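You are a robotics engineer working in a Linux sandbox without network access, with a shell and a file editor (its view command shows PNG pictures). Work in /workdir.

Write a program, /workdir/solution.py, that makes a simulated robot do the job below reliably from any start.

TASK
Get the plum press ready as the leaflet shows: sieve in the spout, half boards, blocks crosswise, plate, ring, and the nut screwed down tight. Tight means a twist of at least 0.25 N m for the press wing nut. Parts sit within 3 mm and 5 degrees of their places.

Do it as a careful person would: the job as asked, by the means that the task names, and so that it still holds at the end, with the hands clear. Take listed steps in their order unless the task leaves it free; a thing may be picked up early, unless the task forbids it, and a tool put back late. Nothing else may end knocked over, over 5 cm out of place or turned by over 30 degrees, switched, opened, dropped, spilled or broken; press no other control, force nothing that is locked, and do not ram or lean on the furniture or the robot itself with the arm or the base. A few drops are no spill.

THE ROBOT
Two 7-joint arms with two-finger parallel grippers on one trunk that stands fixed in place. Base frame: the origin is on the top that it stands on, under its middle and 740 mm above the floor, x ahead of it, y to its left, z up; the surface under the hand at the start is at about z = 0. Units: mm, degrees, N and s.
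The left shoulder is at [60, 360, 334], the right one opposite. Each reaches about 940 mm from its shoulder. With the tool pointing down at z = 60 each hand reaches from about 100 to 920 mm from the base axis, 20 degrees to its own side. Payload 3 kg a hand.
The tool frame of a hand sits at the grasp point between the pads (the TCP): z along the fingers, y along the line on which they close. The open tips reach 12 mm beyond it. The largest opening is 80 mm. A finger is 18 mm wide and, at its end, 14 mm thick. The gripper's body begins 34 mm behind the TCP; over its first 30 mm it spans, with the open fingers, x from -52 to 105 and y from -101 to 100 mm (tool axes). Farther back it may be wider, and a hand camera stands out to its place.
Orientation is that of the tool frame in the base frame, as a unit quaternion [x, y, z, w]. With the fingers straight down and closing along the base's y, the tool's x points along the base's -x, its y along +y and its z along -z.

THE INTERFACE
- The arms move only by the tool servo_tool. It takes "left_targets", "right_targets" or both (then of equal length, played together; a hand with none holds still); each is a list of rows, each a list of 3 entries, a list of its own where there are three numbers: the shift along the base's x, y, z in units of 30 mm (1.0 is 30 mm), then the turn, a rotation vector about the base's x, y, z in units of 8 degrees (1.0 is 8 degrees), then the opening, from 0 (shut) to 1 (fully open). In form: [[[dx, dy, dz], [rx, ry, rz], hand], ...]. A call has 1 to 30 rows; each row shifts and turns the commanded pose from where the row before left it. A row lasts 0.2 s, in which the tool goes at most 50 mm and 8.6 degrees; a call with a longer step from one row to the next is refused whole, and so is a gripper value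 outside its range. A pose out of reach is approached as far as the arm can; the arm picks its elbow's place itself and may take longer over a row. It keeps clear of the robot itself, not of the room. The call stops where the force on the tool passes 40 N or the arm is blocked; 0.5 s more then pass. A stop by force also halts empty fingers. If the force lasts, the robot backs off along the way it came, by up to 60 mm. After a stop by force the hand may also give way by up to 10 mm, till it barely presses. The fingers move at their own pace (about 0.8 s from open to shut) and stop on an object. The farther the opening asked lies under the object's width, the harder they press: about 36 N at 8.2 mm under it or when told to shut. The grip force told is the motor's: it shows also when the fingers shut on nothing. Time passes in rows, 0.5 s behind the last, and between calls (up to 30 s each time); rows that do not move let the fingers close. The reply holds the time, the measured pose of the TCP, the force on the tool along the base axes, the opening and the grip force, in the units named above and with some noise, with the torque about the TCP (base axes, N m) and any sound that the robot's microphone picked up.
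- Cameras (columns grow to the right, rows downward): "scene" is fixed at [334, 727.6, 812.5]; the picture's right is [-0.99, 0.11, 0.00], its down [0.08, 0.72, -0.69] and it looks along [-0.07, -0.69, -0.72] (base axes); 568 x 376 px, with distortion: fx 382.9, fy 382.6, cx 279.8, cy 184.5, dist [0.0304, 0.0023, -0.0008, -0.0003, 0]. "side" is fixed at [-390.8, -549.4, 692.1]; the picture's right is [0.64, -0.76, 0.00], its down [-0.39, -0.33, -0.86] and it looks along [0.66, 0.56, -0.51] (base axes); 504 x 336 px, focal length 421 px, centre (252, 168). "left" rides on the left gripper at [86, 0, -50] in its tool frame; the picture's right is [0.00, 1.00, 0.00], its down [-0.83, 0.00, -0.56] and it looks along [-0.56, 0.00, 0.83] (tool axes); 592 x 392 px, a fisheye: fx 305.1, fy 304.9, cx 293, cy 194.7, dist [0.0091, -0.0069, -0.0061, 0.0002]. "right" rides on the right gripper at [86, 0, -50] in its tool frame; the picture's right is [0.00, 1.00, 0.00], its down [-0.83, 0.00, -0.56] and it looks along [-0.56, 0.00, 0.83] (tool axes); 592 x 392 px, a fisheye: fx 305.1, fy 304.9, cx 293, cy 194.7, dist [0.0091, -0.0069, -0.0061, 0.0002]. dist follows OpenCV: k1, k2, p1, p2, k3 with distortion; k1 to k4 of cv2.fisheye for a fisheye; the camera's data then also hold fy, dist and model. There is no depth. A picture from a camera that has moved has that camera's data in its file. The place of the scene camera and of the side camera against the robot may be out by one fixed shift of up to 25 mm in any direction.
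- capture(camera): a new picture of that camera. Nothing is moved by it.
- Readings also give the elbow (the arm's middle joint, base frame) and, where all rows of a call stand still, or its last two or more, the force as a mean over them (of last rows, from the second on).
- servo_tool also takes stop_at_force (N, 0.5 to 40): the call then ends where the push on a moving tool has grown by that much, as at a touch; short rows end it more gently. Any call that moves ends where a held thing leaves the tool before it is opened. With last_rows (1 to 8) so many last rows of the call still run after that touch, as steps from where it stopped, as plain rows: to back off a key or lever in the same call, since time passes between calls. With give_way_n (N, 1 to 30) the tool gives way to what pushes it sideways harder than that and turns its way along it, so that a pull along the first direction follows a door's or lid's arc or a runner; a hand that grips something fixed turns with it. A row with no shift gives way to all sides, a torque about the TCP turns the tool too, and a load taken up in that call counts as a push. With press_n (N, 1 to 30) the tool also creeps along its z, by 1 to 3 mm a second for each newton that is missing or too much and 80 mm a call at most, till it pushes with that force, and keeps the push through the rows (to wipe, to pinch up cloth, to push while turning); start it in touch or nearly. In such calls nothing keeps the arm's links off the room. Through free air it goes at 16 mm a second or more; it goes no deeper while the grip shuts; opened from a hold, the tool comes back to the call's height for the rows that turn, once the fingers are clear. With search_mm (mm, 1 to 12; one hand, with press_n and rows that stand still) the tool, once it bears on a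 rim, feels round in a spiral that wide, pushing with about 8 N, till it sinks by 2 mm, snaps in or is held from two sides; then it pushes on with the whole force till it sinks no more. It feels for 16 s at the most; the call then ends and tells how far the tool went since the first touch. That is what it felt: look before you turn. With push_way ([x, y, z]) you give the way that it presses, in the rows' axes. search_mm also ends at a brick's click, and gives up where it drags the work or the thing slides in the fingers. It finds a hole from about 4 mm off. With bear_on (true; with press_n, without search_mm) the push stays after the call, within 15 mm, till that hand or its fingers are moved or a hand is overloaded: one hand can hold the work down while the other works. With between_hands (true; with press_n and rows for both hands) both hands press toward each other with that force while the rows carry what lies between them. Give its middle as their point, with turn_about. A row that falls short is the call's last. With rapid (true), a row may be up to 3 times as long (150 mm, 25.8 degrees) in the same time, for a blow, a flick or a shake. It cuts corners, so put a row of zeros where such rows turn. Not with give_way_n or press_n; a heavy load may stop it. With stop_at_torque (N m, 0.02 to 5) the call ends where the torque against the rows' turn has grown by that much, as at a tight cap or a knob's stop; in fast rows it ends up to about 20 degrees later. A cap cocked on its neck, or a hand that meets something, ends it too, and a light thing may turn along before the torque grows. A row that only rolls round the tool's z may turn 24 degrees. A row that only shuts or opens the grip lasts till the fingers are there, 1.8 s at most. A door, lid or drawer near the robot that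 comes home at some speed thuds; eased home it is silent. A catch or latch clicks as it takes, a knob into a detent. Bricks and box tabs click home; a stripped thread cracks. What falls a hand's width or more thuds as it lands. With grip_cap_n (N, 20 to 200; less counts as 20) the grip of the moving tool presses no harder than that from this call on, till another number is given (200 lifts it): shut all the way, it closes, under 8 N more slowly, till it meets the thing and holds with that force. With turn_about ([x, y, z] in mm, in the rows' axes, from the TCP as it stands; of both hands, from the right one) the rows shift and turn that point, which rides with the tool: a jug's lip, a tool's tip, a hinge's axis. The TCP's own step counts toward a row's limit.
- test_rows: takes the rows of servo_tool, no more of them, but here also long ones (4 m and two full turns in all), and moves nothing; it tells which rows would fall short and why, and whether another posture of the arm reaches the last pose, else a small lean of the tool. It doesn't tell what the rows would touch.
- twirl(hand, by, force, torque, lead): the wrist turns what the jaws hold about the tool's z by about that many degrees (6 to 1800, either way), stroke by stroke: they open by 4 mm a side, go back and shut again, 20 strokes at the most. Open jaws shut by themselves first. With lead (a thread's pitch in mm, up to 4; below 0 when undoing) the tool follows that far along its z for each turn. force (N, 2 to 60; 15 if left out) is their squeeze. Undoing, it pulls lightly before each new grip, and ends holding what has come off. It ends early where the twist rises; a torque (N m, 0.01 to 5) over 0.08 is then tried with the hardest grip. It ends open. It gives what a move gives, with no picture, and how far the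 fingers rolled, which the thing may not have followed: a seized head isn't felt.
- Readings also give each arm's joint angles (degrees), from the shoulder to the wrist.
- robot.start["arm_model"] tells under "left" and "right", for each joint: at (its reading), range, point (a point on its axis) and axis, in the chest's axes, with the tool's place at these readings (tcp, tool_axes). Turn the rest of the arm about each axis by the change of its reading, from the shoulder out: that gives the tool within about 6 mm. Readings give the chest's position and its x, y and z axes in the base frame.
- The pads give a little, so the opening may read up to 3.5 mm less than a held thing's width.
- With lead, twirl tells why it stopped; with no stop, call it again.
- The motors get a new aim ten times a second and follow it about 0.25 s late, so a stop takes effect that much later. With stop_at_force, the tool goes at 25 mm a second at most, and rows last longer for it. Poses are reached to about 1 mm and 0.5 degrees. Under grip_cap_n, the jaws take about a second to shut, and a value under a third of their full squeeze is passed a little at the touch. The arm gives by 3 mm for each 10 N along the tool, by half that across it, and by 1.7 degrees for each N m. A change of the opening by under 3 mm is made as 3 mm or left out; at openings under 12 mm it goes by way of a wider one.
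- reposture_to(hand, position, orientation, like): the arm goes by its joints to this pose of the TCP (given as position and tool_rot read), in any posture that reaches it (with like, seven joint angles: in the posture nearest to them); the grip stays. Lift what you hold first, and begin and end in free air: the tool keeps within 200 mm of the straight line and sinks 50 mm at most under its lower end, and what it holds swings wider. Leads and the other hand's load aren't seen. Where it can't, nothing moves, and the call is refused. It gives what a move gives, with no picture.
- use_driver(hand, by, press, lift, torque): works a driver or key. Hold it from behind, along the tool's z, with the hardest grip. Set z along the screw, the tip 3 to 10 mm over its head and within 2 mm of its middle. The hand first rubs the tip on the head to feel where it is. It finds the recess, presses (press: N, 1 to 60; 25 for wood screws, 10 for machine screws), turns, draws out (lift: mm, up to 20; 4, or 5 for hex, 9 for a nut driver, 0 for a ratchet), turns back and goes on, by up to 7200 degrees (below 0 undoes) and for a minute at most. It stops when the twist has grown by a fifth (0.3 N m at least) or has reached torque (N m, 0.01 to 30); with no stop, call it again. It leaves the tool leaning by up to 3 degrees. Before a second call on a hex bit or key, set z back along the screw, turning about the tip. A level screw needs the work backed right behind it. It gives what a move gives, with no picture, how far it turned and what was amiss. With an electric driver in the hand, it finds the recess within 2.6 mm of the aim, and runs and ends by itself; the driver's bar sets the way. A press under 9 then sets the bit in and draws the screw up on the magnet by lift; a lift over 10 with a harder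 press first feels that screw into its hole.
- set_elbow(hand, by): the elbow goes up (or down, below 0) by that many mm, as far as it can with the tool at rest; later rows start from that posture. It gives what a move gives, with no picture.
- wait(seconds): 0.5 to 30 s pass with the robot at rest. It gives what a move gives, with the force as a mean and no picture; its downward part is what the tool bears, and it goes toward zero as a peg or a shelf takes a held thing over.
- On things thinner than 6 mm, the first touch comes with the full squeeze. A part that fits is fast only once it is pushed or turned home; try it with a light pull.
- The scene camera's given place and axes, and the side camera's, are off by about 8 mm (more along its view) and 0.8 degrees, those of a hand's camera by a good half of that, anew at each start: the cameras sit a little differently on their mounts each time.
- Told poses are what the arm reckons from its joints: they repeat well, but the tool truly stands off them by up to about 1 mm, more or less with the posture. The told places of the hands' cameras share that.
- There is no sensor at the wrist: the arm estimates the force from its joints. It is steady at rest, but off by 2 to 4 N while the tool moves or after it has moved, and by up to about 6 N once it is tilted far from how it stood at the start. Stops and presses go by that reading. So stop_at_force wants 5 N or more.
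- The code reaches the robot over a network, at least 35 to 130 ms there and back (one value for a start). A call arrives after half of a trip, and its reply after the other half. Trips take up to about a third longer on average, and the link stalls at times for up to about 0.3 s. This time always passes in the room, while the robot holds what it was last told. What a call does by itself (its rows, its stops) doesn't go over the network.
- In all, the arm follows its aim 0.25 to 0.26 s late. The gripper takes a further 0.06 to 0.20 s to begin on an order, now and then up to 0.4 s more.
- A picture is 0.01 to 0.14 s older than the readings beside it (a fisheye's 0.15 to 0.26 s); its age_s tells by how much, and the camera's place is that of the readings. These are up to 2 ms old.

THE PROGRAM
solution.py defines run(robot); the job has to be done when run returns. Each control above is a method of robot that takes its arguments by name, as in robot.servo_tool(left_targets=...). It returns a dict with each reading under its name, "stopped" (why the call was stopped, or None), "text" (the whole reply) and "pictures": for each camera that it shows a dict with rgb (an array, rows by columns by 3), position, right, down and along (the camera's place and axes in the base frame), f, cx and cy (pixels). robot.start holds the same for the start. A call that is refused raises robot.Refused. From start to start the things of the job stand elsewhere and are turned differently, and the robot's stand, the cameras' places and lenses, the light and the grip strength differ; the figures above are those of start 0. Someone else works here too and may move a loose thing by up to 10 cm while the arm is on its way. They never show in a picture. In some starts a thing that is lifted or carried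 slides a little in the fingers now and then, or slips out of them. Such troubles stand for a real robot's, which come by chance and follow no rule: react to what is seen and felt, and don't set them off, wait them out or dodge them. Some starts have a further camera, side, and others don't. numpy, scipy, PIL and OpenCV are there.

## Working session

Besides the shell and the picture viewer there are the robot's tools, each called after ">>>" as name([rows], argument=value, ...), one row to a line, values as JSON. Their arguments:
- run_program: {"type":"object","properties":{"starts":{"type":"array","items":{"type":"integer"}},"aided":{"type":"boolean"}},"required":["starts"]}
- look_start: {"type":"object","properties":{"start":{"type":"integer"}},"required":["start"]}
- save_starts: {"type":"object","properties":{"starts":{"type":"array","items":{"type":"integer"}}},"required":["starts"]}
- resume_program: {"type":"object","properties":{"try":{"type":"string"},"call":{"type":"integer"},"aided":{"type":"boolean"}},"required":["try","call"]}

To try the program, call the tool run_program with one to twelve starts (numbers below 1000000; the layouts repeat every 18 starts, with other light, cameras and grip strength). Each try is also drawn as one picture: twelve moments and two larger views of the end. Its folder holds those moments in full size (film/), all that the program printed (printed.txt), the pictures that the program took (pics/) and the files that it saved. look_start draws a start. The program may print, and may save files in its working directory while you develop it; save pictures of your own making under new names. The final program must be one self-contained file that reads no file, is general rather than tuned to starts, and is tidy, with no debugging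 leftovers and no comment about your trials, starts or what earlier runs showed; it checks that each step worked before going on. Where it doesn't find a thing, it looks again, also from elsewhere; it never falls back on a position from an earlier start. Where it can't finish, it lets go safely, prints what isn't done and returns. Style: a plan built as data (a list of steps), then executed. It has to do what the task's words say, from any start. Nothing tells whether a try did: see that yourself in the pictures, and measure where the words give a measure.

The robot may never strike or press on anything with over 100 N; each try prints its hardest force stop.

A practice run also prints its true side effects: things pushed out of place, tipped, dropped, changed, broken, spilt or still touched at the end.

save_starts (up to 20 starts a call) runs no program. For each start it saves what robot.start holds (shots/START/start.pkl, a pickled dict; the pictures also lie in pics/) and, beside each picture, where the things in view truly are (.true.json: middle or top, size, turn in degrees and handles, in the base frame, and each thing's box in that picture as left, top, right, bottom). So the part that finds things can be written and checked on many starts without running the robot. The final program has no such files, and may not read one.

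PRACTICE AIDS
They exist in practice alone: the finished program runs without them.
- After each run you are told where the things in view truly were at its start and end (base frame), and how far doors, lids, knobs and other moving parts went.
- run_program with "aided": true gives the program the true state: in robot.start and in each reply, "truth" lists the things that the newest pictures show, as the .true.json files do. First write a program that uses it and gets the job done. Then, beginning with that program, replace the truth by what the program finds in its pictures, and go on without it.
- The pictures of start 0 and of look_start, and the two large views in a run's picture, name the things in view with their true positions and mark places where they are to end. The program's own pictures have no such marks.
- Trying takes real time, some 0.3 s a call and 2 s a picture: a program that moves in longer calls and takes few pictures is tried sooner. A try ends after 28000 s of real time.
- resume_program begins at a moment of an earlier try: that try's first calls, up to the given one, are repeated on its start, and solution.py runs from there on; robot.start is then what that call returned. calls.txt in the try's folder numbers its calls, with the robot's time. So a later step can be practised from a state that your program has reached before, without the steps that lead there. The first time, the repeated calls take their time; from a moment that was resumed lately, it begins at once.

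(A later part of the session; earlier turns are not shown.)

```bash
cd /workdir && cat src/c_vision.py
```

```text
# ---------------------------------------------------------------- vision

CELL = 2.5  # size of a cell of the top views in which things are searched for
AREA = np.array([-100.0, -800.0]), np.array([850.0, 800.0])


def ramp(value, low, high):
    return np.clip((value - low) / (high - low), 0, 1)


class View:
    """A fisheye picture from a hand.  `mount` is that hand's camera error, shared by its views."""

    def __init__(self, picture, mount, opening):
        axes = np.array([picture["right"], picture["down"], picture["along"]]).T
        self.told = pose(picture["position"])
        self.told[:3, :3] = Rotation.from_matrix(axes).as_matrix()
        self.mount = mount
        self.gripper = Body(gripper(round(opening)), self.told @ inv(CAMERA))
        self.focal = np.array([picture["f"], picture["fy"]])
        self.centre = np.array([picture["cx"], picture["cy"]])
        self.lens = np.r_[picture["dist"][::-1], 1]
        self.size = np.array(picture["rgb"].shape[1::-1])
        self.rgb = picture["rgb"].astype(np.float32) + 4
        middle = self.rgb[20:260, 60:-60].reshape(-1, 3)
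        pale = np.ptp(middle, axis=1) / middle.max(1)
        self.rgb /= np.median(middle[pale <= np.quantile(pale, 0.5)], 0)
        mix = np.array([[0.3, 0.35, 0.15], [0.7, 0, -0.7], [0.4, -0.8, 0.4]], np.float32)
        self.contrast = 110 * self.rgb @ mix.T
        self.colours = self.sort_colours()

    def sort_colours(self):
        rgb = cv2.GaussianBlur(self.rgb, (0, 0), 0.8)
        light = rgb.mean(2)
        r, g, b = np.moveaxis(rgb / (3 * light[..., None]), 2, 0)
        around = cv2.medianBlur(np.clip(100 * light, 1, 255).astype(np.uint8), 91) / 100
        red, warm, green = ramp(r - g, 0.13, 0.21), ramp(r - b, 0.04, 0.12), ramp(g - r, 0.025, 0.065)
        return {"red": red, "warm": warm * (1 - red), "green": green,
                "dark": ramp(light / around, 0.82, 0.62) * (1 - warm) * (1 - green),
                "white": ramp(light, 1.1, 1.4) * (1 - ramp(r - b, 0.1, 0.16))}

    @property
    def eye(self):
        return (self.told @ self.mount)[:3, 3]

    def project(self, points, nudge=np.eye(4)):
        p = put(inv(self.told @ self.mount @ nudge), points)
        radius = norm(p[..., :2]) + 1e-9
        angle = np.minimum(np.arctan2(radius, p[..., 2]), 1.3)
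        return p[..., :2] * (angle * np.polyval(self.lens, angle ** 2) / radius)[..., None] * self.focal + self.centre

    def inside(self, pixels):
        return ((pixels > 5) & (pixels < self.size - 6)).all(-1) & (norm(pixels - self.centre) < 305)

    def shows(self, points, hiders=()):
        clear = self.inside(self.project(points))
        for body in (self.gripper, *hiders):
            clear[clear] = ~body.hides(points[clear], self.eye)
        return clear

    def overlooks(self, point):
        return unit(self.eye - point)[2] > 0.72

    def sample(self, image, points):
        return cv2.remap(image.astype(np.float32), self.project(points).astype(np.float32), None, cv2.INTER_LINEAR)

    def top_view(self, colour, z, hiders):
        """+1 where the level z shows the colour, -1 where it shows another, 0 where it is unseen."""
        def level(cell):
            x, y = np.meshgrid(*[np.arange(a, b, cell) for a, b in zip(*AREA)], indexing="ij")
            return np.stack([x, y, np.full_like(x, z)], -1)

        coarse, fine = level(4 * CELL), level(CELL)
        seen = self.shows(coarse.reshape(-1, 3) + [1.5 * CELL, 1.5 * CELL, 0], hiders).reshape(coarse.shape[:2])
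        return (2 * self.sample(self.colours[colour], fine) - 1) * np.kron(seen, np.ones((4, 4), np.float32))

    def find_edges(self, body, sweep, reach, hiders):
        """Looks across each visible edge of the body for a strong edge in the picture: all together
        may lie `sweep` pixels off, each one `reach` more.  Gives the edge points, the pixels found,
        the edges' normals, how far each find strays from the others, and its strength."""
        shape = body.shape
        index = shape.visible(put(inv(body.pose), self.eye))
        outside = shape.points[index] + 0.3 * (shape.face_a[index] + shape.face_b[index])
        index = index[self.shows(put(body.pose, outside), hiders)]
        if len(index) < 10:
            return None
        points, rows = shape.points[index], np.arange(len(index))
        pixels = self.project(put(body.pose, points))
        along = unit(self.project(put(body.pose, points + 0.3 * shape.ways[index])) - pixels)
        across = along[:, ::-1] * [1, -1]

        steps = np.arange(-sweep - reach - 1.5, sweep + reach + 1.51, 0.5)
        line = pixels[:, None] + steps[:, None] * across[:, None]
        profile = np.mean([cv2.remap(self.contrast, (line + k * along[:, None]).astype(np.float32), None,
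                                     cv2.INTER_CUBIC, borderMode=cv2.BORDER_REPLICATE) for k in (-1, 0, 1)], 0)
        slope = norm(profile[:, 4:] + profile[:, 3:-1] - profile[:, 1:-3] - profile[:, :-4]) / 2
        steps = steps[2:-2]

        shifts = np.array(list(product(np.arange(-sweep, sweep + 1), repeat=2)))
        offsets = shifts[norm(shifts) <= sweep] @ across.T
        votes = np.sqrt(slope)[rows, np.round(2 * (offsets - steps[0])).astype(int)].sum(1)
        common = offsets[votes.argmax()]

        stray = steps[1:-1] - common[:, None]
        peak = (slope[:, 1:-1] >= slope[:, :-2]) & (slope[:, 1:-1] > slope[:, 2:]) & (np.abs(stray) <= reach)
        best = (peak * slope[:, 1:-1] / (1 + (stray / (0.6 * reach)) ** 2)).argmax(1)
        a, b, c = (slope[rows, best + k] for k in range(3))
        offset = steps[best + 1] + 0.25 * np.clip((a - c) / (a - 2 * b + c - 1e-6), -1, 1)
        return points, pixels + offset[:, None] * across, across, offset - common, b * peak.any(1)


def settle(views, body, slack, sweep, hiders=(), about=None, calibrate=False):
    """Moves the body till its edges lie on those in the pictures, and tells which share of them do.
    `slack` is the doubt in its six freedoms, taken in the frame `about`.  With `calibrate`
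    the mount of the views' camera is fitted too."""
    about = pose(body.middle) if about is None else about
    held = inv(about) @ body.pose
    doubt = np.r_[slack, np.multiply([5, 5, 5, 0.5, 0.5, 0.5], calibrate)] / 2
    free = np.flatnonzero(doubt)
    moved, probes = np.zeros(12), np.eye(12)[free] * 0.01
    for sweep, reach in ((sweep, 5), (sweep // 2, 4), (sweep // 3, 4), (0, 3), (0, 3), (0, 2), (0, 2)):
        matrix, vector = np.diag(doubt[free] ** -2), moved[free] / doubt[free] ** 2
        matched = []
        for view in views:
            edges = view.find_edges(body, sweep, reach, hiders)
            if edges is None:
                continue
            points, found, across, stray, strength = edges

            def misses(change):
                where = about @ twist((moved + change)[:6]) @ held
                return ((view.project(put(where, points), twist(change[6:])) - found) * across).sum(1)

            miss = misses(np.zeros(12))
            slopes = np.array([(misses(probe) - miss) / 0.01 for probe in probes])
            weight = ramp(strength, 4, 19) / (1 + (stray / (0.3 * reach)) ** 2)
            matrix, vector = matrix + (slopes * weight) @ slopes.T, vector + slopes @ (weight * miss)
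            matched += list((strength > 7) & (np.abs(miss) < 1))
        step = np.zeros(12)
        step[free] = -np.linalg.solve(matrix, vector)
        moved += step
        body.pose = about @ twist(moved[:6]) @ held
        views[0].mount[:] = views[0].mount @ twist(step[6:])
    return sum(matched) / max(len(matched), 30)


def grid(half):
    axis = np.arange(-half, half + 0.1, CELL)
    return np.meshgrid(axis, axis, indexing="ij")


def stencil(inside, outside=None):
    """Weights that add up to 1 over a top view with the colour inside and without it outside."""
    if outside is None:
        gap = CELL * cv2.distanceTransform((~inside).astype(np.uint8), cv2.DIST_L2, 5)
        outside = (gap > 4) & (gap < 12)
    return (0.5 * inside / inside.sum() - 0.5 * outside / outside.sum()).astype(np.float32)


def matches(layers, yaws, least, spacing):
    """The poses at which the stencils of the (top view, stencil) layers fit best, best first."""
    best, best_yaw = -1.0, 0.0
    for yaw in yaws:
        score = 0
        for top_view, weights in layers:
            middle = (len(weights) - 1) / 2
            turned = cv2.warpAffine(weights, cv2.getRotationMatrix2D((middle, middle), yaw, 1), weights.shape)
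            score += cv2.filter2D(top_view, -1, turned, borderType=cv2.BORDER_CONSTANT) / len(layers)
        best, best_yaw = np.maximum(best, score), np.where(score > best, yaw, best_yaw)
    peaks = (best > least) & (best >= cv2.dilate(best, np.ones((int(spacing / CELL) | 1,) * 2)))
    cells = sorted(map(tuple, np.argwhere(peaks)), key=lambda cell: -best[cell])
    return [pose((*(AREA[0] + CELL * np.array(cell)), 0), best_yaw[cell]) for cell in cells]


def pooled(views, colour, z, hiders):
    layers = [view.top_view(colour, z, hiders) for view in views]
    return (np.sum(layers, 0) / np.maximum(np.count_nonzero(layers, axis=0), 1)).astype(np.float32)


def find_press(views, hiders):
    """Matches the ring of staves and the green tray with its spout."""
    x, y = grid(160)
    staves = np.abs(np.hypot(x, y) - 64) < 7
    tray = (np.abs(np.hypot(x, y) - 89) < 7) | (np.hypot(x - SPOUT, y) < 24)
    layers = [(pooled(views, "warm", RIM, hiders), stencil(staves)),
              (pooled(views, "green", SPOUT_TOP, hiders), stencil(tray))]
    found = matches(layers, range(0, 360, 6), 0.17, 100)
    return Body(PRESS, found[0]) if found else None


def find_leaflet(views, hiders):
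    """Matches the foot and the two ends of the leaflet's white, sloping face."""
    x, y = grid(250)
    foot = stencil((np.abs(x - 12) < 10) & (np.abs(y) < 210), (np.abs(x + 12) < 10) & (np.abs(y) < 210))
    layers = [(pooled(views, "white", 5, hiders), foot)] * 3
    for z in (30, 70, 120):
        level = np.abs(x - z / 2 - 5) < 10
        ends = stencil(level & (np.abs(np.abs(y) - 198) < 12), level & (np.abs(np.abs(y) - 224) < 12))
        layers.append((pooled(views, "white", z, hiders), ends))
    found = [Body(LEAFLET, place) for place in matches(layers, range(-60, 61, 3), 0.2, 40)[:6]]
    fits = [settle(views, body, [10, 10, 0, 0, 0, 4], 9, hiders) for body in found]
    return found[np.argmax(fits)] if found and max(fits) > 0.5 else None


def resting(kind, rest):
    """The pose of a part that lies on the table at the origin, turned by (tilt, roll)."""
    turn = pose(tilt=rest[0], roll=rest[1])
    lowest = min(put(turn, kind.shape.points)[:, 2].min(), 0)
    return shifted(turn, *-put(turn, kind.shape.middle)[:2], -lowest)


@lru_cache(maxsize=None)
def footprint(kind, rest):
    x, y = grid(85)
    below = np.c_[x.ravel(), y.ravel(), np.full(x.size, -1)]
    return stencil(Body(kind.shape, resting(kind, rest)).hides(below, 1e4 * UP).reshape(x.shape))


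def find_parts(view, kind, hiders, rest=(0, 0)):
    """Everything on the table, not too far aside of the camera, that is like this kind of part."""
    lying = resting(kind, rest)
    top_view = view.top_view(kind.colour, 1.3 * put(lying, kind.shape.middle)[2], hiders)
    places = matches([(top_view, footprint(kind, rest))], range(0, kind.period or 1, 10), 0.4, 20)
    parts = [Part(kind.shape, place @ lying, kind) for place in places if view.overlooks(place[:3, 3])]
    parts = parts[:kind.count + 4]
    for part in parts:
        part.fit = settle([view], part, [8, 8, 0, 0, 0, 15 * (kind.period > 0)], 6, hiders)
    return [part for part in parts if part.fit > 0.7]
```

```bash
cd /workdir && cat src/d_motion.py
```

```text
# ---------------------------------------------------------------- the arms

ROW_MM, ROW_DEGREES, FULL_OPENING = 30.0, 8.0, 80.0
BASE_SPACE, SHOULDER_SPACE = 103.0, 145.0  # how near a hand may come to an arm's upright axis and to its shoulder


class Setback(Exception):
    """Something did not go as planned, and has to be looked at again."""


class NoWay(Setback):
    """A move was not begun, as no clear way was found for it."""


def clearance(balls, bodies):
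    """For each set of balls (x, y, z, radius), the least gap to the bodies."""
    flat = balls.reshape(-1, 4)
    gaps = np.full(len(flat), FAR)
    for body in bodies:
        size = norm(body.shape.high - body.shape.low) / 2
        near = np.flatnonzero(norm(flat[:, :3] - body.middle) - flat[:, 3] < size + FAR)
        gaps[near] = np.minimum(gaps[near], body.distance(flat[near, :3], flat[near, 3]))
    return gaps.reshape(balls.shape[:2]).min(1)


def carried(poses, balls):
    points = np.einsum("nij,mj->nmi", poses[:, :3, :3], balls[:, :3]) + poses[:, None, :3, 3]
    return np.concatenate([points, np.broadcast_to(balls[:, 3:], (*points.shape[:2], 1))], 2)


class Linkage:
    """The kinematics of one arm, for many postures at once."""

    def __init__(self, start, name):
        model = start["arm_model"][name]
        chest = pose(start["chest position"])
        chest[:3, :3] = np.transpose(start["chest axes"])
        self.at = np.array(model["at"])
        self.low, self.high = np.transpose(model["range"])
        self.points = put(chest, np.array(model["point"]))
        self.axes = unit(np.array(model["axis"]) @ chest[:3, :3].T)
        self.tcp = put(chest, np.array(model["tcp"]))
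        self.tool_axes = chest[:3, :3] @ np.transpose(model["tool_axes"])

    def forward(self, joints):
        turn, shift = np.tile(np.eye(3), (len(joints), 1, 1)), 0
        points, axes = [], []
        for point, axis, angle in zip(self.points, self.axes, np.radians(joints - self.at).T):
            points.append(turn @ point + shift)
            axes.append(turn @ axis)
            turn = turn @ Rotation.from_rotvec(angle[:, None] * axis).as_matrix()
            shift = points[-1] - turn @ point
        return turn @ self.tcp + shift, turn @ self.tool_axes, np.stack(points, 1), np.stack(axes, 1)

    def solve(self, poses, joints):
        """Joint angles near the given ones for each pose, and by how much they miss it."""
        for _ in range(25):
            tcp, turn, points, axes = self.forward(joints)
            miss = np.c_[(poses[:, :3, 3] - tcp) / 300,
                         Rotation.from_matrix(poses[:, :3, :3] @ turn.transpose(0, 2, 1)).as_rotvec()]
            slopes = np.concatenate([np.cross(axes, tcp[:, None] - points) / 300, axes], 2)
            for _ in range(2):
                damped = slopes.transpose(0, 2, 1) @ slopes + 1e-3 * np.eye(6)
                step = (slopes @ np.linalg.solve(damped, miss[..., None]))[..., 0]
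                slopes = slopes * ~(((joints <= self.low) & (step < 0)) | ((joints >= self.high) & (step > 0)))[..., None]
            step /= np.maximum(1, np.abs(step).max(1, keepdims=True) / 0.35)
            joints = np.clip(joints + np.degrees(step), self.low, self.high)
        return joints, 300 * norm(miss)

    def balls(self, joints):
        """The wrist and the forearm as balls."""
        _, _, points, axes = self.forward(joints)
        wrist, elbow, pitch = points[:, 4], points[:, 3], axes[:, 5]
        centres = [wrist + share * (elbow - wrist) for share in (0, 0.2, 0.4, 0.7)]
        centres += [wrist + 70 * pitch, wrist - 70 * pitch]
        return np.concatenate([np.stack(centres, 1), np.full((len(joints), len(centres), 1), 66.0)], 2)


class Arm:
    """One arm with its hand and camera.  `readings` is shared by both arms."""

    def __init__(self, robot, readings, name):
        self.robot, self.readings, self.name = robot, readings, name
        self.side = 1 if name == "left" else -1
        self.linkage = Linkage(robot.start, name)
        self.shoulder = self.linkage.points[0]
        self.mount = np.eye(4)
        self.asked = FULL_OPENING
        self.dice = np.random.default_rng(0)
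        self.load = None  # the part held, with its pose in the tool frame
        self.load_width = 0.0
        self.lost = None  # the part that has slipped out, where it was last known to be

    def reading(self, name):
        return np.array(self.readings[f"{self.name}_{name}"])

    @property
    def pose(self):
        frame = pose(self.reading("position"))
        frame[:3, :3] = Rotation.from_quat(self.reading("tool_rot")).as_matrix()
        return frame

    @property
    def width(self):
        return float(self.reading("width"))

    def note(self, reply):
        """Takes in the robot's reply, and tells why the call was stopped, if it was."""
        self.readings.update(reply)
        if self.load and self.width < max(self.load_width - 6, self.load_width / 2):
            self.lost, self.load = Part(self.load.shape, self.pose @ self.load.pose, self.load.kind), None
            raise Setback(f"the {self.lost.kind.name} slipped out of the hand")
        return reply["stopped"]

    def look(self):
        self.note(self.robot.wait(seconds=0.5))
        return View(self.robot.capture(camera=self.name)["pictures"][self.name], self.mount, self.width)

    # Paths run straight in polar terms: radius, bearing and height from the shoulder, then the
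    # hand's heading against that bearing, its tilt and its roll.

    def polar(self, frames):
        offset = frames[..., :3, 3] - self.shoulder
        yaw, tilt, roll = Rotation.from_matrix(frames[..., :3, :3] @ DOWN[:3, :3]).as_euler("ZYX", degrees=True).T
        heading = wrap(yaw - bearing(offset), -45 * self.side)
        return np.stack([norm(offset[..., :2]), bearing(offset), frames[..., 2, 3], heading, tilt, roll], -1)

    def from_polar(self, terms):
        radius, azimuth, z, heading, tilt, roll = np.transpose(terms)
        outward = pose(self.shoulder * [1, 1, 0], azimuth) @ pose(np.c_[radius, 0 * z, z], heading, tilt, roll)
        return outward @ DOWN

    def path(self, corners, step=16.0):
        terms = [corners[0]]
        for a, b in zip(corners, corners[1:]):
            length = norm((b - a) * [1, np.radians(max(a[0], b[0])), 1, 2, 3, 3])
            terms += list(np.linspace(a, b, int(np.ceil(length / step)) + 1)[1:])
        return self.from_polar(terms)

    def judge(self, poses, opening, bodies, load=None):
        """For each pose of the hand, the gap to the bodies and how awkward it is (inf: out of reach)."""
        poses = np.asarray(poses)
        terms = self.polar(poses)
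        seeds = np.tile([0.0, 15, 0, 125, 0, 50, 0], (len(poses), 1))
        seeds[:, [0, 2, 6]] = self.side * terms[:, [1, 1, 3]] * [-0.5, -0.45, 0.9]
        joints, miss = self.linkage.solve(poses, seeds)
        hand = carried(poses, hand_balls(round(opening)))
        gap = np.minimum(clearance(hand, bodies), clearance(self.linkage.balls(joints), bodies))
        if load:
            gap = np.minimum(gap, clearance(carried(poses @ load.pose, load.shape.outline), bodies))
        offsets = hand[..., :3] - self.shoulder * np.array([[1, 1, 1], [1, -1, 1]])[:, None, None]
        own = (np.minimum(norm(offsets[..., :2]) - BASE_SPACE, norm(offsets) - SHOULDER_SPACE) - hand[..., 3]).min((0, 2))
        low = (hand[..., 2] - hand[..., 3] - 3 * (hand_balls(round(opening))[:, 2] < -10)).min(1)
        spare = np.minimum(joints - self.linkage.low, self.linkage.high - joints).min(1)
        strain = (2 * ramp(spare, 15, 0) + 3 * ramp(joints[:, 5], 30, 0) + 2 * ramp(own, 20, 0)
                  + (terms[:, 3] / 120) ** 2 + 3 * ramp(np.abs(terms[:, 3]), 100, 140) + (terms[:, 0] / 600) ** 2)
        return gap, np.where((miss < 1) & (own > 0) & (low > 0.5) & (spare > 0.5), strain, np.inf)

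    def rows(self, poses):
        rows = []
        for a, b in zip(poses, poses[1:]):
            shift, turn = between(a, b)
            rows.append([list(shift / ROW_MM), list(turn / ROW_DEGREES), self.asked / FULL_OPENING])
        return rows

    def reaches(self, poses, last):
        """Asks the robot whether the hand can go from where it is through these poses."""
        chosen = np.unique(np.linspace(0, len(poses) - 1, 29).round().astype(int))
        rows = self.rows([self.pose, *poses[chosen], last])
        return "fall short" not in self.robot.test_rows(**{f"{self.name}_targets": rows})["text"]

    def play(self, rows, **options):
        for first in range(0, len(rows), 30):
            stopped = self.note(self.robot.servo_tool(**{f"{self.name}_targets": rows[first:first + 30]}, **options))
            if stopped:
                return stopped
        return None

    def slide(self, goal, step=10.0, **options):
        """A short, straight move.  Tells why it was stopped, if it was."""
        shift, turn = between(self.pose, goal)
        count = int(max(norm(shift) / step, 3 * norm(turn) / step)) + 1
        row = [list(shift / count / ROW_MM), list(turn / count / ROW_DEGREES), self.asked / FULL_OPENING]
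        return self.play([row] * count, **options)

    def feel_to(self, goal, step):
        """Moves toward the goal till something is met, and tells how far short it stays.
        The force is only estimated, so a stop counts once it repeats at the same place."""
        short = np.inf
        for _ in range(5):
            stopped = self.slide(goal, step, stop_at_force=7)
            before, short = short, norm(between(self.pose, goal)[0])
            if not stopped or short < 2.5 or short > before - 1.5:
                break
        return short

    def screw(self, angle, step, sink=0.0, **options):
        """Turns the hand clockwise about the upright."""
        count = round(abs(angle) / step)
        row = [[0, 0, -sink / count / ROW_MM], [0, 0, -angle / count / ROW_DEGREES], self.asked / FULL_OPENING]
        return self.play([row] * count, **options)

    def set_jaws(self, opening):
        if opening != self.asked:
            self.asked = min(float(opening), FULL_OPENING)
            self.play(self.rows([self.pose] * 3))

    def routes(self, start, goal, opening, bodies):
        """The clear ways from one pose to another, best first, each with its gaps.
        Plain arches are tried first, then arches that swerve at both ends."""
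        a, b = self.polar(start), self.polar(goal)
        levels = sorted({max(a[2], b[2], level) for level in (0, 130, 230, 340, 400)})

        def arch(first, last, z):
            return [a, first, *[np.r_[end[:2], max(z, end[2]), end[3:]] for end in (first, last)], last, b]

        def swerve(end):
            change = self.dice.normal(size=6) * [45, 7, 30, 20, 8, 0] + [15, 0, 50, -0.15 * end[3], 0, 0]
            return end + change * self.dice.random()

        ways, roomy = [], False
        options = [[a, b]] + [arch(a, b, z) for z in levels]
        for _ in range(5):
            for corners in options:
                poses = self.path(corners)
                gap, strain = self.judge(poses, opening, bodies, self.load)
                least = np.min([np.where(norm((poses - poses[end])[:, :3, 3]) < 130, bound, FAR)
                                for end, bound in ((0, gap[0] - 1), (-1, max(gap[-1] - 1, 0)))], 0)
                if np.all(gap > np.minimum(least, 5)) and np.isfinite(strain[1:]).all():
                    ways.append(((1 + 0.3 * strain[1:] + 8 * ramp(gap[1:], 30, 0) ** 2).sum(), poses, gap))
                    roomy |= np.all(gap > np.minimum(least, 15))
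            if roomy:
                break
            options = [arch(swerve(a), swerve(b), self.dice.choice(levels)) for _ in range(12)]
        return [way[1:] for way in sorted(ways, key=lambda way: way[0])]

    def travel(self, goal, bodies, opening=None, then=None):
        """Goes to the goal by a clear way, the slower the nearer it passes to things, and has the
        jaws at `opening` there.  The pose `then` has to be in reach from the goal."""
        opening = self.asked if opening is None else opening
        narrow = min(self.asked, opening)
        for poses, gap in self.routes(self.pose, goal, self.width if self.load else narrow, bodies)[:4]:
            if self.reaches(poses, goal if then is None else then):
                break
        else:
            raise NoWay(f"the {self.name} arm has no clear way")
        moves = [between(a, b) for a, b in zip(poses, poses[1:])]
        paces = np.clip(0.7 * np.minimum(gap[:-1], gap[1:]), 7, 40)
        times = np.cumsum([0] + [max(norm(shift) / pace, norm(turn) / min(8, pace / 3), 1e-6)
                                 for (shift, turn), pace in zip(moves, paces)])
        ticks = np.linspace(0, times[-1], int(times[-1]) + 2)
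        timed = np.transpose([np.interp(ticks, times, column) for column in self.polar(poses).T])
        self.set_jaws(narrow)
        stopped = self.play(self.rows(self.from_polar(timed)))
        shift, turn = between(self.pose, goal)
        if stopped or norm(shift) > 8 or norm(turn) > 4:
            raise Setback(f"the {self.name} arm was held up: {stopped}")
        self.set_jaws(opening)
```

```bash
cd /workdir && cat src/e_task.py
```

```text
# ---------------------------------------------------------------- the job

HOVER = 45.0  # height over a grasp from which the hand looks at it
ROOM_TO_TAKE, ROOM_TO_LEAVE = 13.0, 7.0  # how much wider than the part the jaws open
DETOUR = 14.0  # the cost of setting a part down to take it anew
TWIST, PITCH = 0.5, 1.75  # N m to which the nut is tightened; mm it sinks in a turn
ATTEMPTS = 12


@dataclass(frozen=True)
class Step:
    """One step of the leaflet.  `at` and `yaw` are the part's place in the frame of the press;
    on the way there, the hand halts and aims with the part's foot at each of the `halts`."""
    title: str
    action: str
    kind: str = ""
    at: tuple = (0, 0, 0)
    yaw: float = 0.0
    halts: tuple = ()


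@dataclass
class Grasp:
    arm: Arm
    part: Part
    grip: Grip
    hold: np.ndarray  # the tool in the frame of the part
    cost: float

    def tool(self, height=0.0):
        return shifted(self.part.pose @ self.hold, z=height)


def turns(kind):
    """The turns that leave a part looking the same."""
    return [pose(yaw=yaw) for yaw in range(0, 360, kind.period or 15)]


def fingers_at(spot, heading, tilt, roll=0):
    """The pose of a hand that has the lowest edge of its fingers at the spot;
    with a roll, the lowest corner of its wide open fingers."""
    corner = np.stack(np.broadcast_arrays(-9 * np.sign(tilt), -(FULL_OPENING / 2 + 14) * np.sign(roll), 12), -1)
    return pose(spot, heading, tilt, roll) @ DOWN @ pose(-corner)


def holds(grip):
    """The tool poses of a grip in the frame of the part, each with its cost."""
    for heading, along, tilt in product(grip.headings, grip.alongs, grip.tilts):
        yield pose(grip.spot, heading) @ fingers_at((along, 0, 0), 0, tilt), 0.02 * abs(tilt) + (along / 25) ** 2


def touches_on(part, dice):
    """Many poses in which a finger of the open hand bears on the top of the part, and how askew each is."""
    share, heading, tilt, roll = dice.uniform([-1, 0, -33, -42], [1, 360, 55, 42], (12000, 4)).T
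    size, points = part.shape.high - part.shape.low, put(part.pose, part.shape.points)
    spots = points.mean(0) + np.outer(share, part.pose[:3, size.argmax()] * (size.max() / 2 - 16))
    spots[:, 2] = [points[norm((points - spot)[:, :2]) < 19, 2].max(initial=0) for spot in spots]
    return fingers_at(spots, heading, tilt, roll), np.abs(np.abs(roll) - 10) / 30 + 2 * np.abs(share)


def cost_of(arm, tools, opening, bodies, heights, least):
    """How cramped and awkward it is to come down to each pose from these heights (inf: it can't be done)."""
    tools = np.array(tools)
    costs = np.zeros(len(tools))
    for height, first in product(heights, range(0, len(tools), 500)):
        live = first + np.flatnonzero(np.isfinite(costs[first:first + 500]))
        if len(live):
            gap, strain = arm.judge(shifted(tools[live], z=height), opening, bodies)
            cramp = np.where(gap > least, 8 * (least + 0.3) / (np.maximum(gap, least) + 0.3), np.inf)
            costs[live] += (strain + cramp) / (1 + 2 * (height > 0))
    return costs


def gaps_on_way(part, shift, bodies):
    """The part's gaps to the bodies at even steps of a straight move."""
    poses = np.array([shifted(part.pose, *share * shift) for share in np.linspace(0, 1, 2 + int(norm(shift) / 10))])
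    return clearance(carried(poses, part.shape.outline), bodies)


def error_of(part, goal):
    """How far the part is from the goal, in mm and in degrees."""
    off = inv(goal) @ part.pose
    lean = np.degrees(np.arccos(min(off[2, 2], 1)))
    period = part.kind.period
    spin = abs(wrap(bearing(off[:, 0]) * 360 / period) * period / 360) if period else 0
    return norm(put(off, part.shape.middle * (UP if period < 360 else 1)) - part.shape.middle), np.hypot(lean, spin)


class Job:
    def __init__(self, robot):
        self.robot = robot
        readings = dict(robot.start)
        self.arms = [Arm(robot, readings, name) for name in ("left", "right")]
        self.fixed = [Body(MAST, pose())] + [Body(ARM_FOOT, pose(arm.shoulder * [1, 1, 0])) for arm in self.arms]
        self.press = self.leaflet = self.active = None
        self.loose = []
        self.done = {}  # the steps that are done, each with the part that it has put in place
        self.mishaps = Counter()  # how often each grip has failed

    @property
    def placed(self):
        return [part for part in self.done.values() if part]

    def bodies(self, *without):
        known = [*self.fixed, self.press, self.leaflet, *self.loose, *self.placed]
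        return [body for body in known if body and body not in without]

    def hiders(self, *without):
        loads = [Body(arm.load.shape, arm.pose @ arm.load.pose) for arm in self.arms
                 if arm.load and arm.load not in without]
        return self.bodies(*without) + loads

    # ---- moving

    def park(self, arm):
        y = self.press.pose[1, 3] + 430 * arm.side if self.press else arm.shoulder[1]
        arm.travel(pose((330, y, 400), tilt=25) @ DOWN, self.bodies())

    def move(self, arm, goal, opening=None, then=None):
        """Moves one arm while the other keeps out of the way."""
        if self.active not in (None, arm):
            self.park(self.active)
        self.active = arm
        arm.travel(goal, self.bodies(), opening, then)

    def look_at(self, arm, point, distance, yaw=0.0, tilt=34.0):
        camera = pose(point, yaw, tilt) @ DOWN @ pose(-CAMERA[:3, 3]) @ CAMERA @ pose((0, 0, -distance))
        self.move(arm, camera @ inv(CAMERA))
        return arm.look()

    # ---- finding things

    def find_press(self, step):
        """Finds the press and the leaflet, and learns on the press how each camera sits on its hand."""
        views = []
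        for x, y in ((330, 280), (450, 200), (300, 450)):
            for arm in self.arms:
                self.active = None
                views.append(self.look_at(arm, (x, y * arm.side, 0), 480))
            self.press = find_press(views, self.fixed)
            if self.press:
                break
        else:
            raise Setback("the press is not to be seen")
        self.active = self.arms[0]
        for arm in self.arms[::-1]:
            middle = put(self.press.pose, RIM * UP)
            ahead = bearing(middle - arm.shoulder)
            close = [self.look_at(arm, middle, distance, ahead + arm.side * heading, tilt) for heading, tilt, distance
                     in ((70, 34, 260), (70, 10, 330), (-70, 34, 260), (-70, 5, 270))]
            settle(close, self.press, [10, 10, 0, 0, 0, 3], 24, calibrate=True)
            close.append(self.look_at(arm, (middle[0] + 10, middle[1] + 240 * arm.side, 0), 440))
            if settle(close, self.press, [10, 10, 0, 0, 0, 3], 6, calibrate=True) < 0.55:
                raise Setback("what was found is not the press")
            views += close
        self.leaflet = find_leaflet(views, self.bodies(self.leaflet))
        for view in (views[-6], views[-1]):
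            self.take_stock(view)

    def missing(self):
        known = self.loose + self.placed + [arm.load for arm in self.arms if arm.load]
        return [kind for kind in KINDS.values() if sum(part.kind is kind for part in known) < kind.count]

    def take_stock(self, view):
        """Adds the missing parts that this picture shows."""
        found = [part for kind in self.missing() for part in find_parts(view, kind, self.hiders())]
        for part in sorted(found, key=lambda part: -part.fit):
            points = put(part.pose, part.shape.points)
            if part.kind in self.missing() and all(other.distance(points).min() > -3 for other in self.bodies()) \
                    and all(norm(other.middle - part.middle) > 20 for other in self.loose):
                self.loose.append(part)

    def search(self, near=None):
        """Looks over the table from more and more places till no part is missing."""
        x, y, _ = self.press.pose[:3, 3]
        spots = [(x + dx, y + side * dy) for dx, dy in ((10, 240), (150, 200), (-90, 150), (60, 400), (170, 40))
                 for side in (1, -1)]
        if near is not None:
            spots = sorted([tuple(near[:2]), *spots], key=lambda spot: ((spot[1] < y) != (near[1] < y), norm(spot - near[:2])))[:4]
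        for spot in spots:
            if not self.missing():
                return
            try:
                self.take_stock(self.look_at(self.arms[int(spot[1] < y)], (*spot, 0), 440))
            except Setback:
                continue

    def press_in(self, view):
        """The press as it stands in this picture, which cancels the arm's own errors."""
        press = Body(PRESS, self.press.pose)
        fit = settle([view], press, [2, 2, 1, 0, 0, 0.5], 6, self.hiders(self.press))
        return press.pose if fit > 0.4 else self.press.pose

    def see_load(self, arm, view):
        """Finds how the part lies between the fingers."""
        tool, load = arm.pose, arm.load
        best = None
        for shift, tilt in ((0, 0), (0, 12), (0, -12), (8, 0), (-8, 0), (0, 25), (0, -25)):
            guess = Part(load.shape, tool @ pose((shift, 0, 0), tilt=tilt) @ load.pose, load.kind)
            guess.fit = settle([view], guess, [6, 1, 6, 2, 10, 2], 18, about=tool)
            best = guess if best is None or guess.fit > best.fit else best
            if best.fit > 0.7:
                break
        if best.fit < 0.45:
            raise Setback(f"the {load.kind.name} is not to be seen in the hand")
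        load.pose, load.fit = inv(tool) @ best.pose, best.fit

    # ---- taking a part

    def grasps(self, parts, goal, bodies):
        """Grasps on these parts, best first; those that can also put the part at the goal lead."""
        kind, grasps = parts[0].kind, []
        spins = turns(kind)
        others = {part: [body for body in bodies if body is not part] for part in parts}
        parts = [part for part in parts if gaps_on_way(part, HOVER * UP, others[part])[1:].min() > -1]
        for arm, grip in product(self.arms, kind.grips):
            tools, costs = map(np.array, zip(*[(spin @ hold, cost) for hold, cost in holds(grip) for spin in spins]))
            placing = cost_of(arm, goal @ tools, grip.width + ROOM_TO_LEAVE, self.bodies(*self.loose), (0, 30, 70), 0.8)
            placing = placing.reshape(-1, len(spins)).min(1).repeat(len(spins))
            costs += np.minimum(placing, DETOUR) + 0.5 * (arm is not self.active) + 2 * self.mishaps[grip]
            for part in parts:
                total = costs + 2 * (arm.side * (part.middle[1] - goal[1, 3]) < 0) + cost_of(
                    arm, part.pose @ tools, grip.width + ROOM_TO_TAKE, others[part], (0, HOVER / 2, HOVER), 3.5)
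                grasps += [Grasp(arm, part, grip, tools[i], total[i])
                           for i in np.argsort(total)[:3] if np.isfinite(total[i])]
        return sorted(grasps, key=lambda grasp: grasp.cost)

    def reach(self, arm, tool, opening=None):
        """Brings the hand over a pose, if there is a way to it."""
        try:
            self.move(arm, shifted(tool, z=HOVER), opening, tool)
        except NoWay:
            return False
        return True

    def confirm(self, arm, part):
        """Looks whether the part under the hand still lies where it was seen."""
        expected = part.middle
        if settle([arm.look()], part, [6, 6, 1, 0, 0, 6 * (part.kind.period > 0)], 15, self.hiders(part)) < 0.55:
            self.loose.remove(part)
            arm.lost = part
            raise Setback(f"the {part.kind.name} is not where it was")
        if norm(part.middle - expected) > 3:
            raise Setback(f"the {part.kind.name} has shifted")

    def drags(self, part, goal):
        """Ways to draw a part into the open under a fingertip: arm, touch and shift."""
        others = self.bodies(part)
        shifts = [np.r_[way, 0] for length in (35, 70, 105, 140) for way in arc(length, 0, 360, 17)[:-1]]
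        ends = {Part(part.shape, shifted(part.pose, *shift), part.kind): shift for shift in shifts
                if (gaps := gaps_on_way(part, shift, others)).min() > min(gaps[0] - 0.5, 4) and gaps[-1] > 8}
        grasps = self.grasps(list(ends), goal, others) if ends else []
        touches, leans = touches_on(part, self.active.dice)
        starts = {arm: leans + cost_of(arm, touches, FULL_OPENING, others, (-2, HOVER), 3.5) for arm in self.arms}
        for end in dict.fromkeys(g.part for g in sorted(grasps, key=lambda g: g.cost + norm(ends[g.part]) / 25)):
            for arm in sorted(self.arms, key=lambda arm: starts[arm].min()):
                best = np.argsort(starts[arm])[:80]
                costs = starts[arm][best] + sum(
                    cost_of(arm, shifted(touches[best], *share * ends[end]), FULL_OPENING, others, (-2,), 3.5) / 5
                    for share in np.linspace(0.2, 1, 5))
                if np.isfinite(costs).any():
                    yield arm, touches[best[costs.argmin()]], ends[end]

    def draw_out(self, parts, goal):
        for part in parts:
            for arm, touch, shift in islice(self.drags(part, goal), 8):
                if self.reach(arm, touch, FULL_OPENING):
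                    self.confirm(arm, part)
                    arm.slide(shifted(touch, z=8))
                    arm.slide(shifted(touch, z=-8), 2, stop_at_force=6)
                    arm.slide(shifted(arm.pose, *shift), 5, press_n=8, push_way=[0, 0, -1], stop_at_force=15)
                    part.pose = shifted(part.pose, *between(touch, arm.pose)[0][:2])
                    arm.slide(shifted(arm.pose, z=HOVER))
                    raise Setback(f"the {part.kind.name} had to be drawn into the open")
        raise Setback(f"no {parts[0].kind.name} is within reach")

    def take(self, kind, goal):
        parts = [part for part in self.loose if part.kind is kind]
        if not parts:
            raise Setback(f"no {kind.name} is to be seen")
        grasp = next((grasp for grasp in self.grasps(parts, goal, self.bodies())[:30]
                      if self.reach(grasp.arm, grasp.tool(), grasp.grip.width + ROOM_TO_TAKE)), None)
        if not grasp:
            self.draw_out(parts, goal)
        arm, part, opening = grasp.arm, grasp.part, grasp.arm.asked
        self.confirm(arm, part)
        arm.slide(grasp.tool(30))
        arrived = arm.feel_to(grasp.tool(), 5) < 3
        if arrived:
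            arm.set_jaws(0)
        self.loose.remove(part)
        if not arrived or not -4.5 < arm.width - grasp.grip.width < 1.5:
            self.mishaps[grasp.grip] += 1
            arm.lost = part
            arm.set_jaws(opening)
            arm.slide(grasp.tool(HOVER))
            raise Setback(f"the {kind.name} was not caught")
        arm.load, arm.load_width = Part(kind.shape, inv(grasp.hold), kind), arm.width
        arm.slide(grasp.tool(HOVER))
        self.see_load(arm, arm.look())
        return arm

    # ---- putting it in its place

    def let_go(self, arm):
        part, arm.load = Part(arm.load.shape, arm.pose @ arm.load.pose, arm.load.kind), None
        arm.set_jaws(arm.width + ROOM_TO_LEAVE + 1)
        arm.slide(shifted(arm.pose, z=HOVER), 8)
        return part

    def free_spots(self, arm):
        """A few roomy spots on the table at a handy distance from the arm."""
        x, y = np.meshgrid(np.arange(-170, 171, 20), np.arange(-420, 421, 20))
        spots = np.c_[x.ravel(), y.ravel(), np.zeros(x.size)] + self.press.pose[:3, 3]
        room = clearance(np.c_[spots + 15 * UP, np.full(x.size, 60)][:, None], self.bodies())
        costs = 100 / np.maximum(room, 0.1) + np.abs(norm((spots - arm.shoulder)[:, :2]) - 380) / 100
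        chosen = []
        for i in np.argsort(costs):
            if room[i] > 2 and len(chosen) < 5 and all(norm(spots[i] - spot) > 70 for spot in chosen):
                chosen.append(spots[i])
        return chosen

    def set_aside(self, arm, goal):
        """Puts the part down where it can be taken in a way that suits the goal."""
        load = arm.load
        parts = [Part(load.shape, pose(spot, yaw), load.kind)
                 for spot in self.free_spots(arm) for yaw in range(0, 360, 30)]
        costs = dict(zip(parts, cost_of(arm, [part.pose @ inv(load.pose) for part in parts],
                                        arm.width + ROOM_TO_LEAVE, self.bodies(), (0, HOVER), 5)))
        grasps = self.grasps([part for part in parts if np.isfinite(costs[part])], goal, self.bodies())
        for place in dict.fromkeys(g.part for g in sorted(grasps, key=lambda g: g.cost + costs[g.part])):
            if self.reach(arm, place.pose @ inv(load.pose)):
                break
        else:
            raise Setback("there is no free spot on the table")
        self.see_load(arm, arm.look())
        tool = place.pose @ inv(load.pose)
        arm.slide(shifted(tool, z=15))
        if arm.feel_to(shifted(tool, z=-1), 3) > 8:
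            arm.slide(shifted(tool, z=HOVER))
            raise Setback(f"the {load.kind.name} met something above the table")
        self.loose.append(self.let_go(arm))

    def deliver(self, arm, step):
        """Brings the held part to its place.  Tells whether that can be done with this grasp."""
        load = arm.load
        places = [pose(step.at, step.yaw) @ spin for spin in turns(load.kind)]
        costs = cost_of(arm, self.press.pose @ places @ inv(load.pose), arm.width + ROOM_TO_LEAVE,
                        self.bodies(), (0, 30, 70), 0)
        press = self.press.pose

        def aim(height):
            return press @ shifted(place, z=height - step.at[2]) @ inv(load.pose)

        for place in [places[i] for i in np.argsort(costs)[:5] if np.isfinite(costs[i])]:
            try:
                self.move(arm, aim(step.halts[0]), then=aim(step.at[2]))
                break
            except NoWay:
                continue
        else:
            return False
        for height in step.halts:
            for attempt in range(4):
                if (attempt or height != step.halts[0]) and arm.feel_to(aim(height), 5) > 4:
                    arm.slide(shifted(arm.pose, z=20))
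                    raise Setback(f"the {step.kind} met something on its way")
                view = arm.look()
                self.see_load(arm, view)
                press = self.press_in(view)
                if np.isinf(cost_of(arm, [aim(step.at[2])], arm.width + ROOM_TO_LEAVE, self.bodies(), (0, 30), -1)):
                    raise Setback(f"the {step.kind} has slid in the fingers")
                shift, turn = between(arm.pose, aim(height))
                if norm(shift[:2]) < 0.8 and norm(turn) < 1.5:
                    break
        arm.slide(aim(step.halts[-1] - 2), 3)
        if arm.feel_to(aim(step.at[2] - 1), 2.5) > 3.5:
            arm.slide(aim(step.halts[-1]), 5)
            raise Setback(f"the {step.kind} did not go in")
        return True

    def recover(self, step):
        for arm in self.arms:
            if arm.lost:
                part, arm.lost = arm.lost, None
                arm.slide(shifted(arm.pose, z=20))
                self.search(part.middle)
        if not any(part.kind.name == step.kind for part in self.loose + [arm.load for arm in self.arms if arm.load]):
            self.survey(step)

    def fit_part(self, step):
        kind, place = KINDS[step.kind], pose(step.at, step.yaw)
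        self.recover(step)
        arm = next((arm for arm in self.arms if arm.load), None) or self.take(kind, self.press.pose @ place)
        if not self.deliver(arm, step):
            self.set_aside(arm, self.press.pose @ place)
            raise Setback(f"the {kind.name} has to be taken another way")
        part = self.let_go(arm)
        self.loose.append(part)
        view = arm.look()
        part.fit = settle([view], part, [3, 3, 1.5, 2, 2, 3 * (kind.period > 0)], 10, self.hiders(part))
        distance, angle = error_of(part, self.press_in(view) @ place)
        if part.fit < 0.3 or distance > 2.5 or angle > 4:
            raise Setback(f"the {kind.name} lies {distance:.1f} mm and {angle:.1f} degrees off")
        return self.loose.pop()

    def see_nut(self, arm, nut):
        """Finds how far the nut is down the spindle and how its wings stand.  Gives the press's pose."""
        view = arm.look()
        if settle([view], nut, [2, 2, 6, 2, 2, 10], 10, self.hiders(nut)) < 0.4:
            raise Setback("the nut is not to be seen on the spindle")
        return self.press_in(view)

    def tighten(self, step):
        """Turns the nut by two wing tips, half a turn at a time, till it takes the full twist."""
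        nut = self.placed[-1]
        grip = nut.kind.grips[0]
        opening, hold = grip.width + ROOM_TO_TAKE, next(holds(grip))[0]

        def upright(press, yaw):
            return pose((*press[:2, 3], nut.pose[2, 3]), bearing(nut.pose[:, 0]) + yaw) @ hold

        def strain(arm, yaw):
            stroke = np.array([upright(self.press.pose, yaw - turned) for turned in range(0, 220, 18)])
            unbroken = np.all(np.diff(arm.polar(stroke)[:, 3]) < 0)
            return cost_of(arm, stroke, opening, self.bodies(nut), (0,), 2).max() if unbroken else np.inf

        arm, yaw = min(product(self.arms, range(0, 360, 90)), key=lambda way: strain(*way) + (way[0] is not self.active))
        self.move(arm, shifted(upright(self.press.pose, yaw), z=HOVER), opening)
        if arm.feel_to(upright(self.see_nut(arm, nut), yaw), 5) > 3:
            arm.slide(shifted(arm.pose, z=HOVER))
            raise Setback("the fingers met something beside the nut")
        for _ in range(int(2 * (nut.pose[2, 3] - step.at[2]) / PITCH) + 4):
            arm.set_jaws(0)
            caught = abs(arm.width - grip.width) < 3
            ended = not caught or arm.screw(180, 7.5, PITCH / 2, stop_at_torque=TWIST)
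            arm.set_jaws(opening)
            if ended:
                break
            arm.screw(-180, 22.5)
        felt = caught and arm.note(self.robot.twirl(hand=arm.name, by=20, force=60, torque=TWIST, lead=PITCH))
        nut.pose, arm.asked = arm.pose @ inv(hold), arm.width
        arm.set_jaws(opening)
        arm.slide(shifted(arm.pose, z=HOVER))
        press = self.see_nut(arm, nut)
        if "torque asked" not in (felt or "") or (inv(press) @ nut.pose)[2, 3] > step.at[2] + 3:
            raise Setback("the nut is not yet down and tight")

    def clear(self, step):
        self.park(self.active)


ABOVE = SPINDLE_TOP + 14
PLAN = [
    Step("find the press and its parts", "find_press"),
    Step("sieve in the spout", "fit_part", "sieve", (SPOUT, 0, SPOUT_TOP - 18), 0, (SPOUT_TOP + 14,)),
    *[Step(f"{which} half board", "fit_part", "board", (0, 0, PLUMS), yaw, (ABOVE, RIM + 10))
      for which, yaw in (("far", 0), ("near", 180))],
    *[Step(f"layer {layer + 1}, block {number + 1}", "fit_part", "block",
           (0, side, z) if yaw == 0 else (side, 0, z), yaw, (ABOVE, z + 22))
      for layer, (z, yaw) in enumerate(((178, 0), (195, 90), (212, 0)))
      for number, side in enumerate((-32, 32) if yaw == 0 else (32, -32))],
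    Step("plate", "fit_part", "plate", (0, 0, 234), 0, (ABOVE,)),
    Step("ring", "fit_part", "ring", (0, 0, 255), 0, (ABOVE,)),
    Step("nut on the spindle", "fit_part", "nut", (0, 0, 274.3), 0, (ABOVE,)),
    Step("nut screwed down tight", "tighten", "nut", (0, 0, 264)),
    Step("hands clear", "clear"),
]


def run(robot):
    job = Job(robot)
    setbacks = Counter()
    while todo := [step for step in PLAN if step not in job.done]:
        step = todo[0]
        try:
            job.done[step] = getattr(job, step.action)(step)
        except (Setback, robot.Refused) as setback:
            print(f"{step.title}: {setback}")
            setbacks[step] += 1
            if setbacks[step] == ATTEMPTS:
                print("Not done:", "; ".join(step.title for step in todo))
                return
    print("The press is ready.")
```

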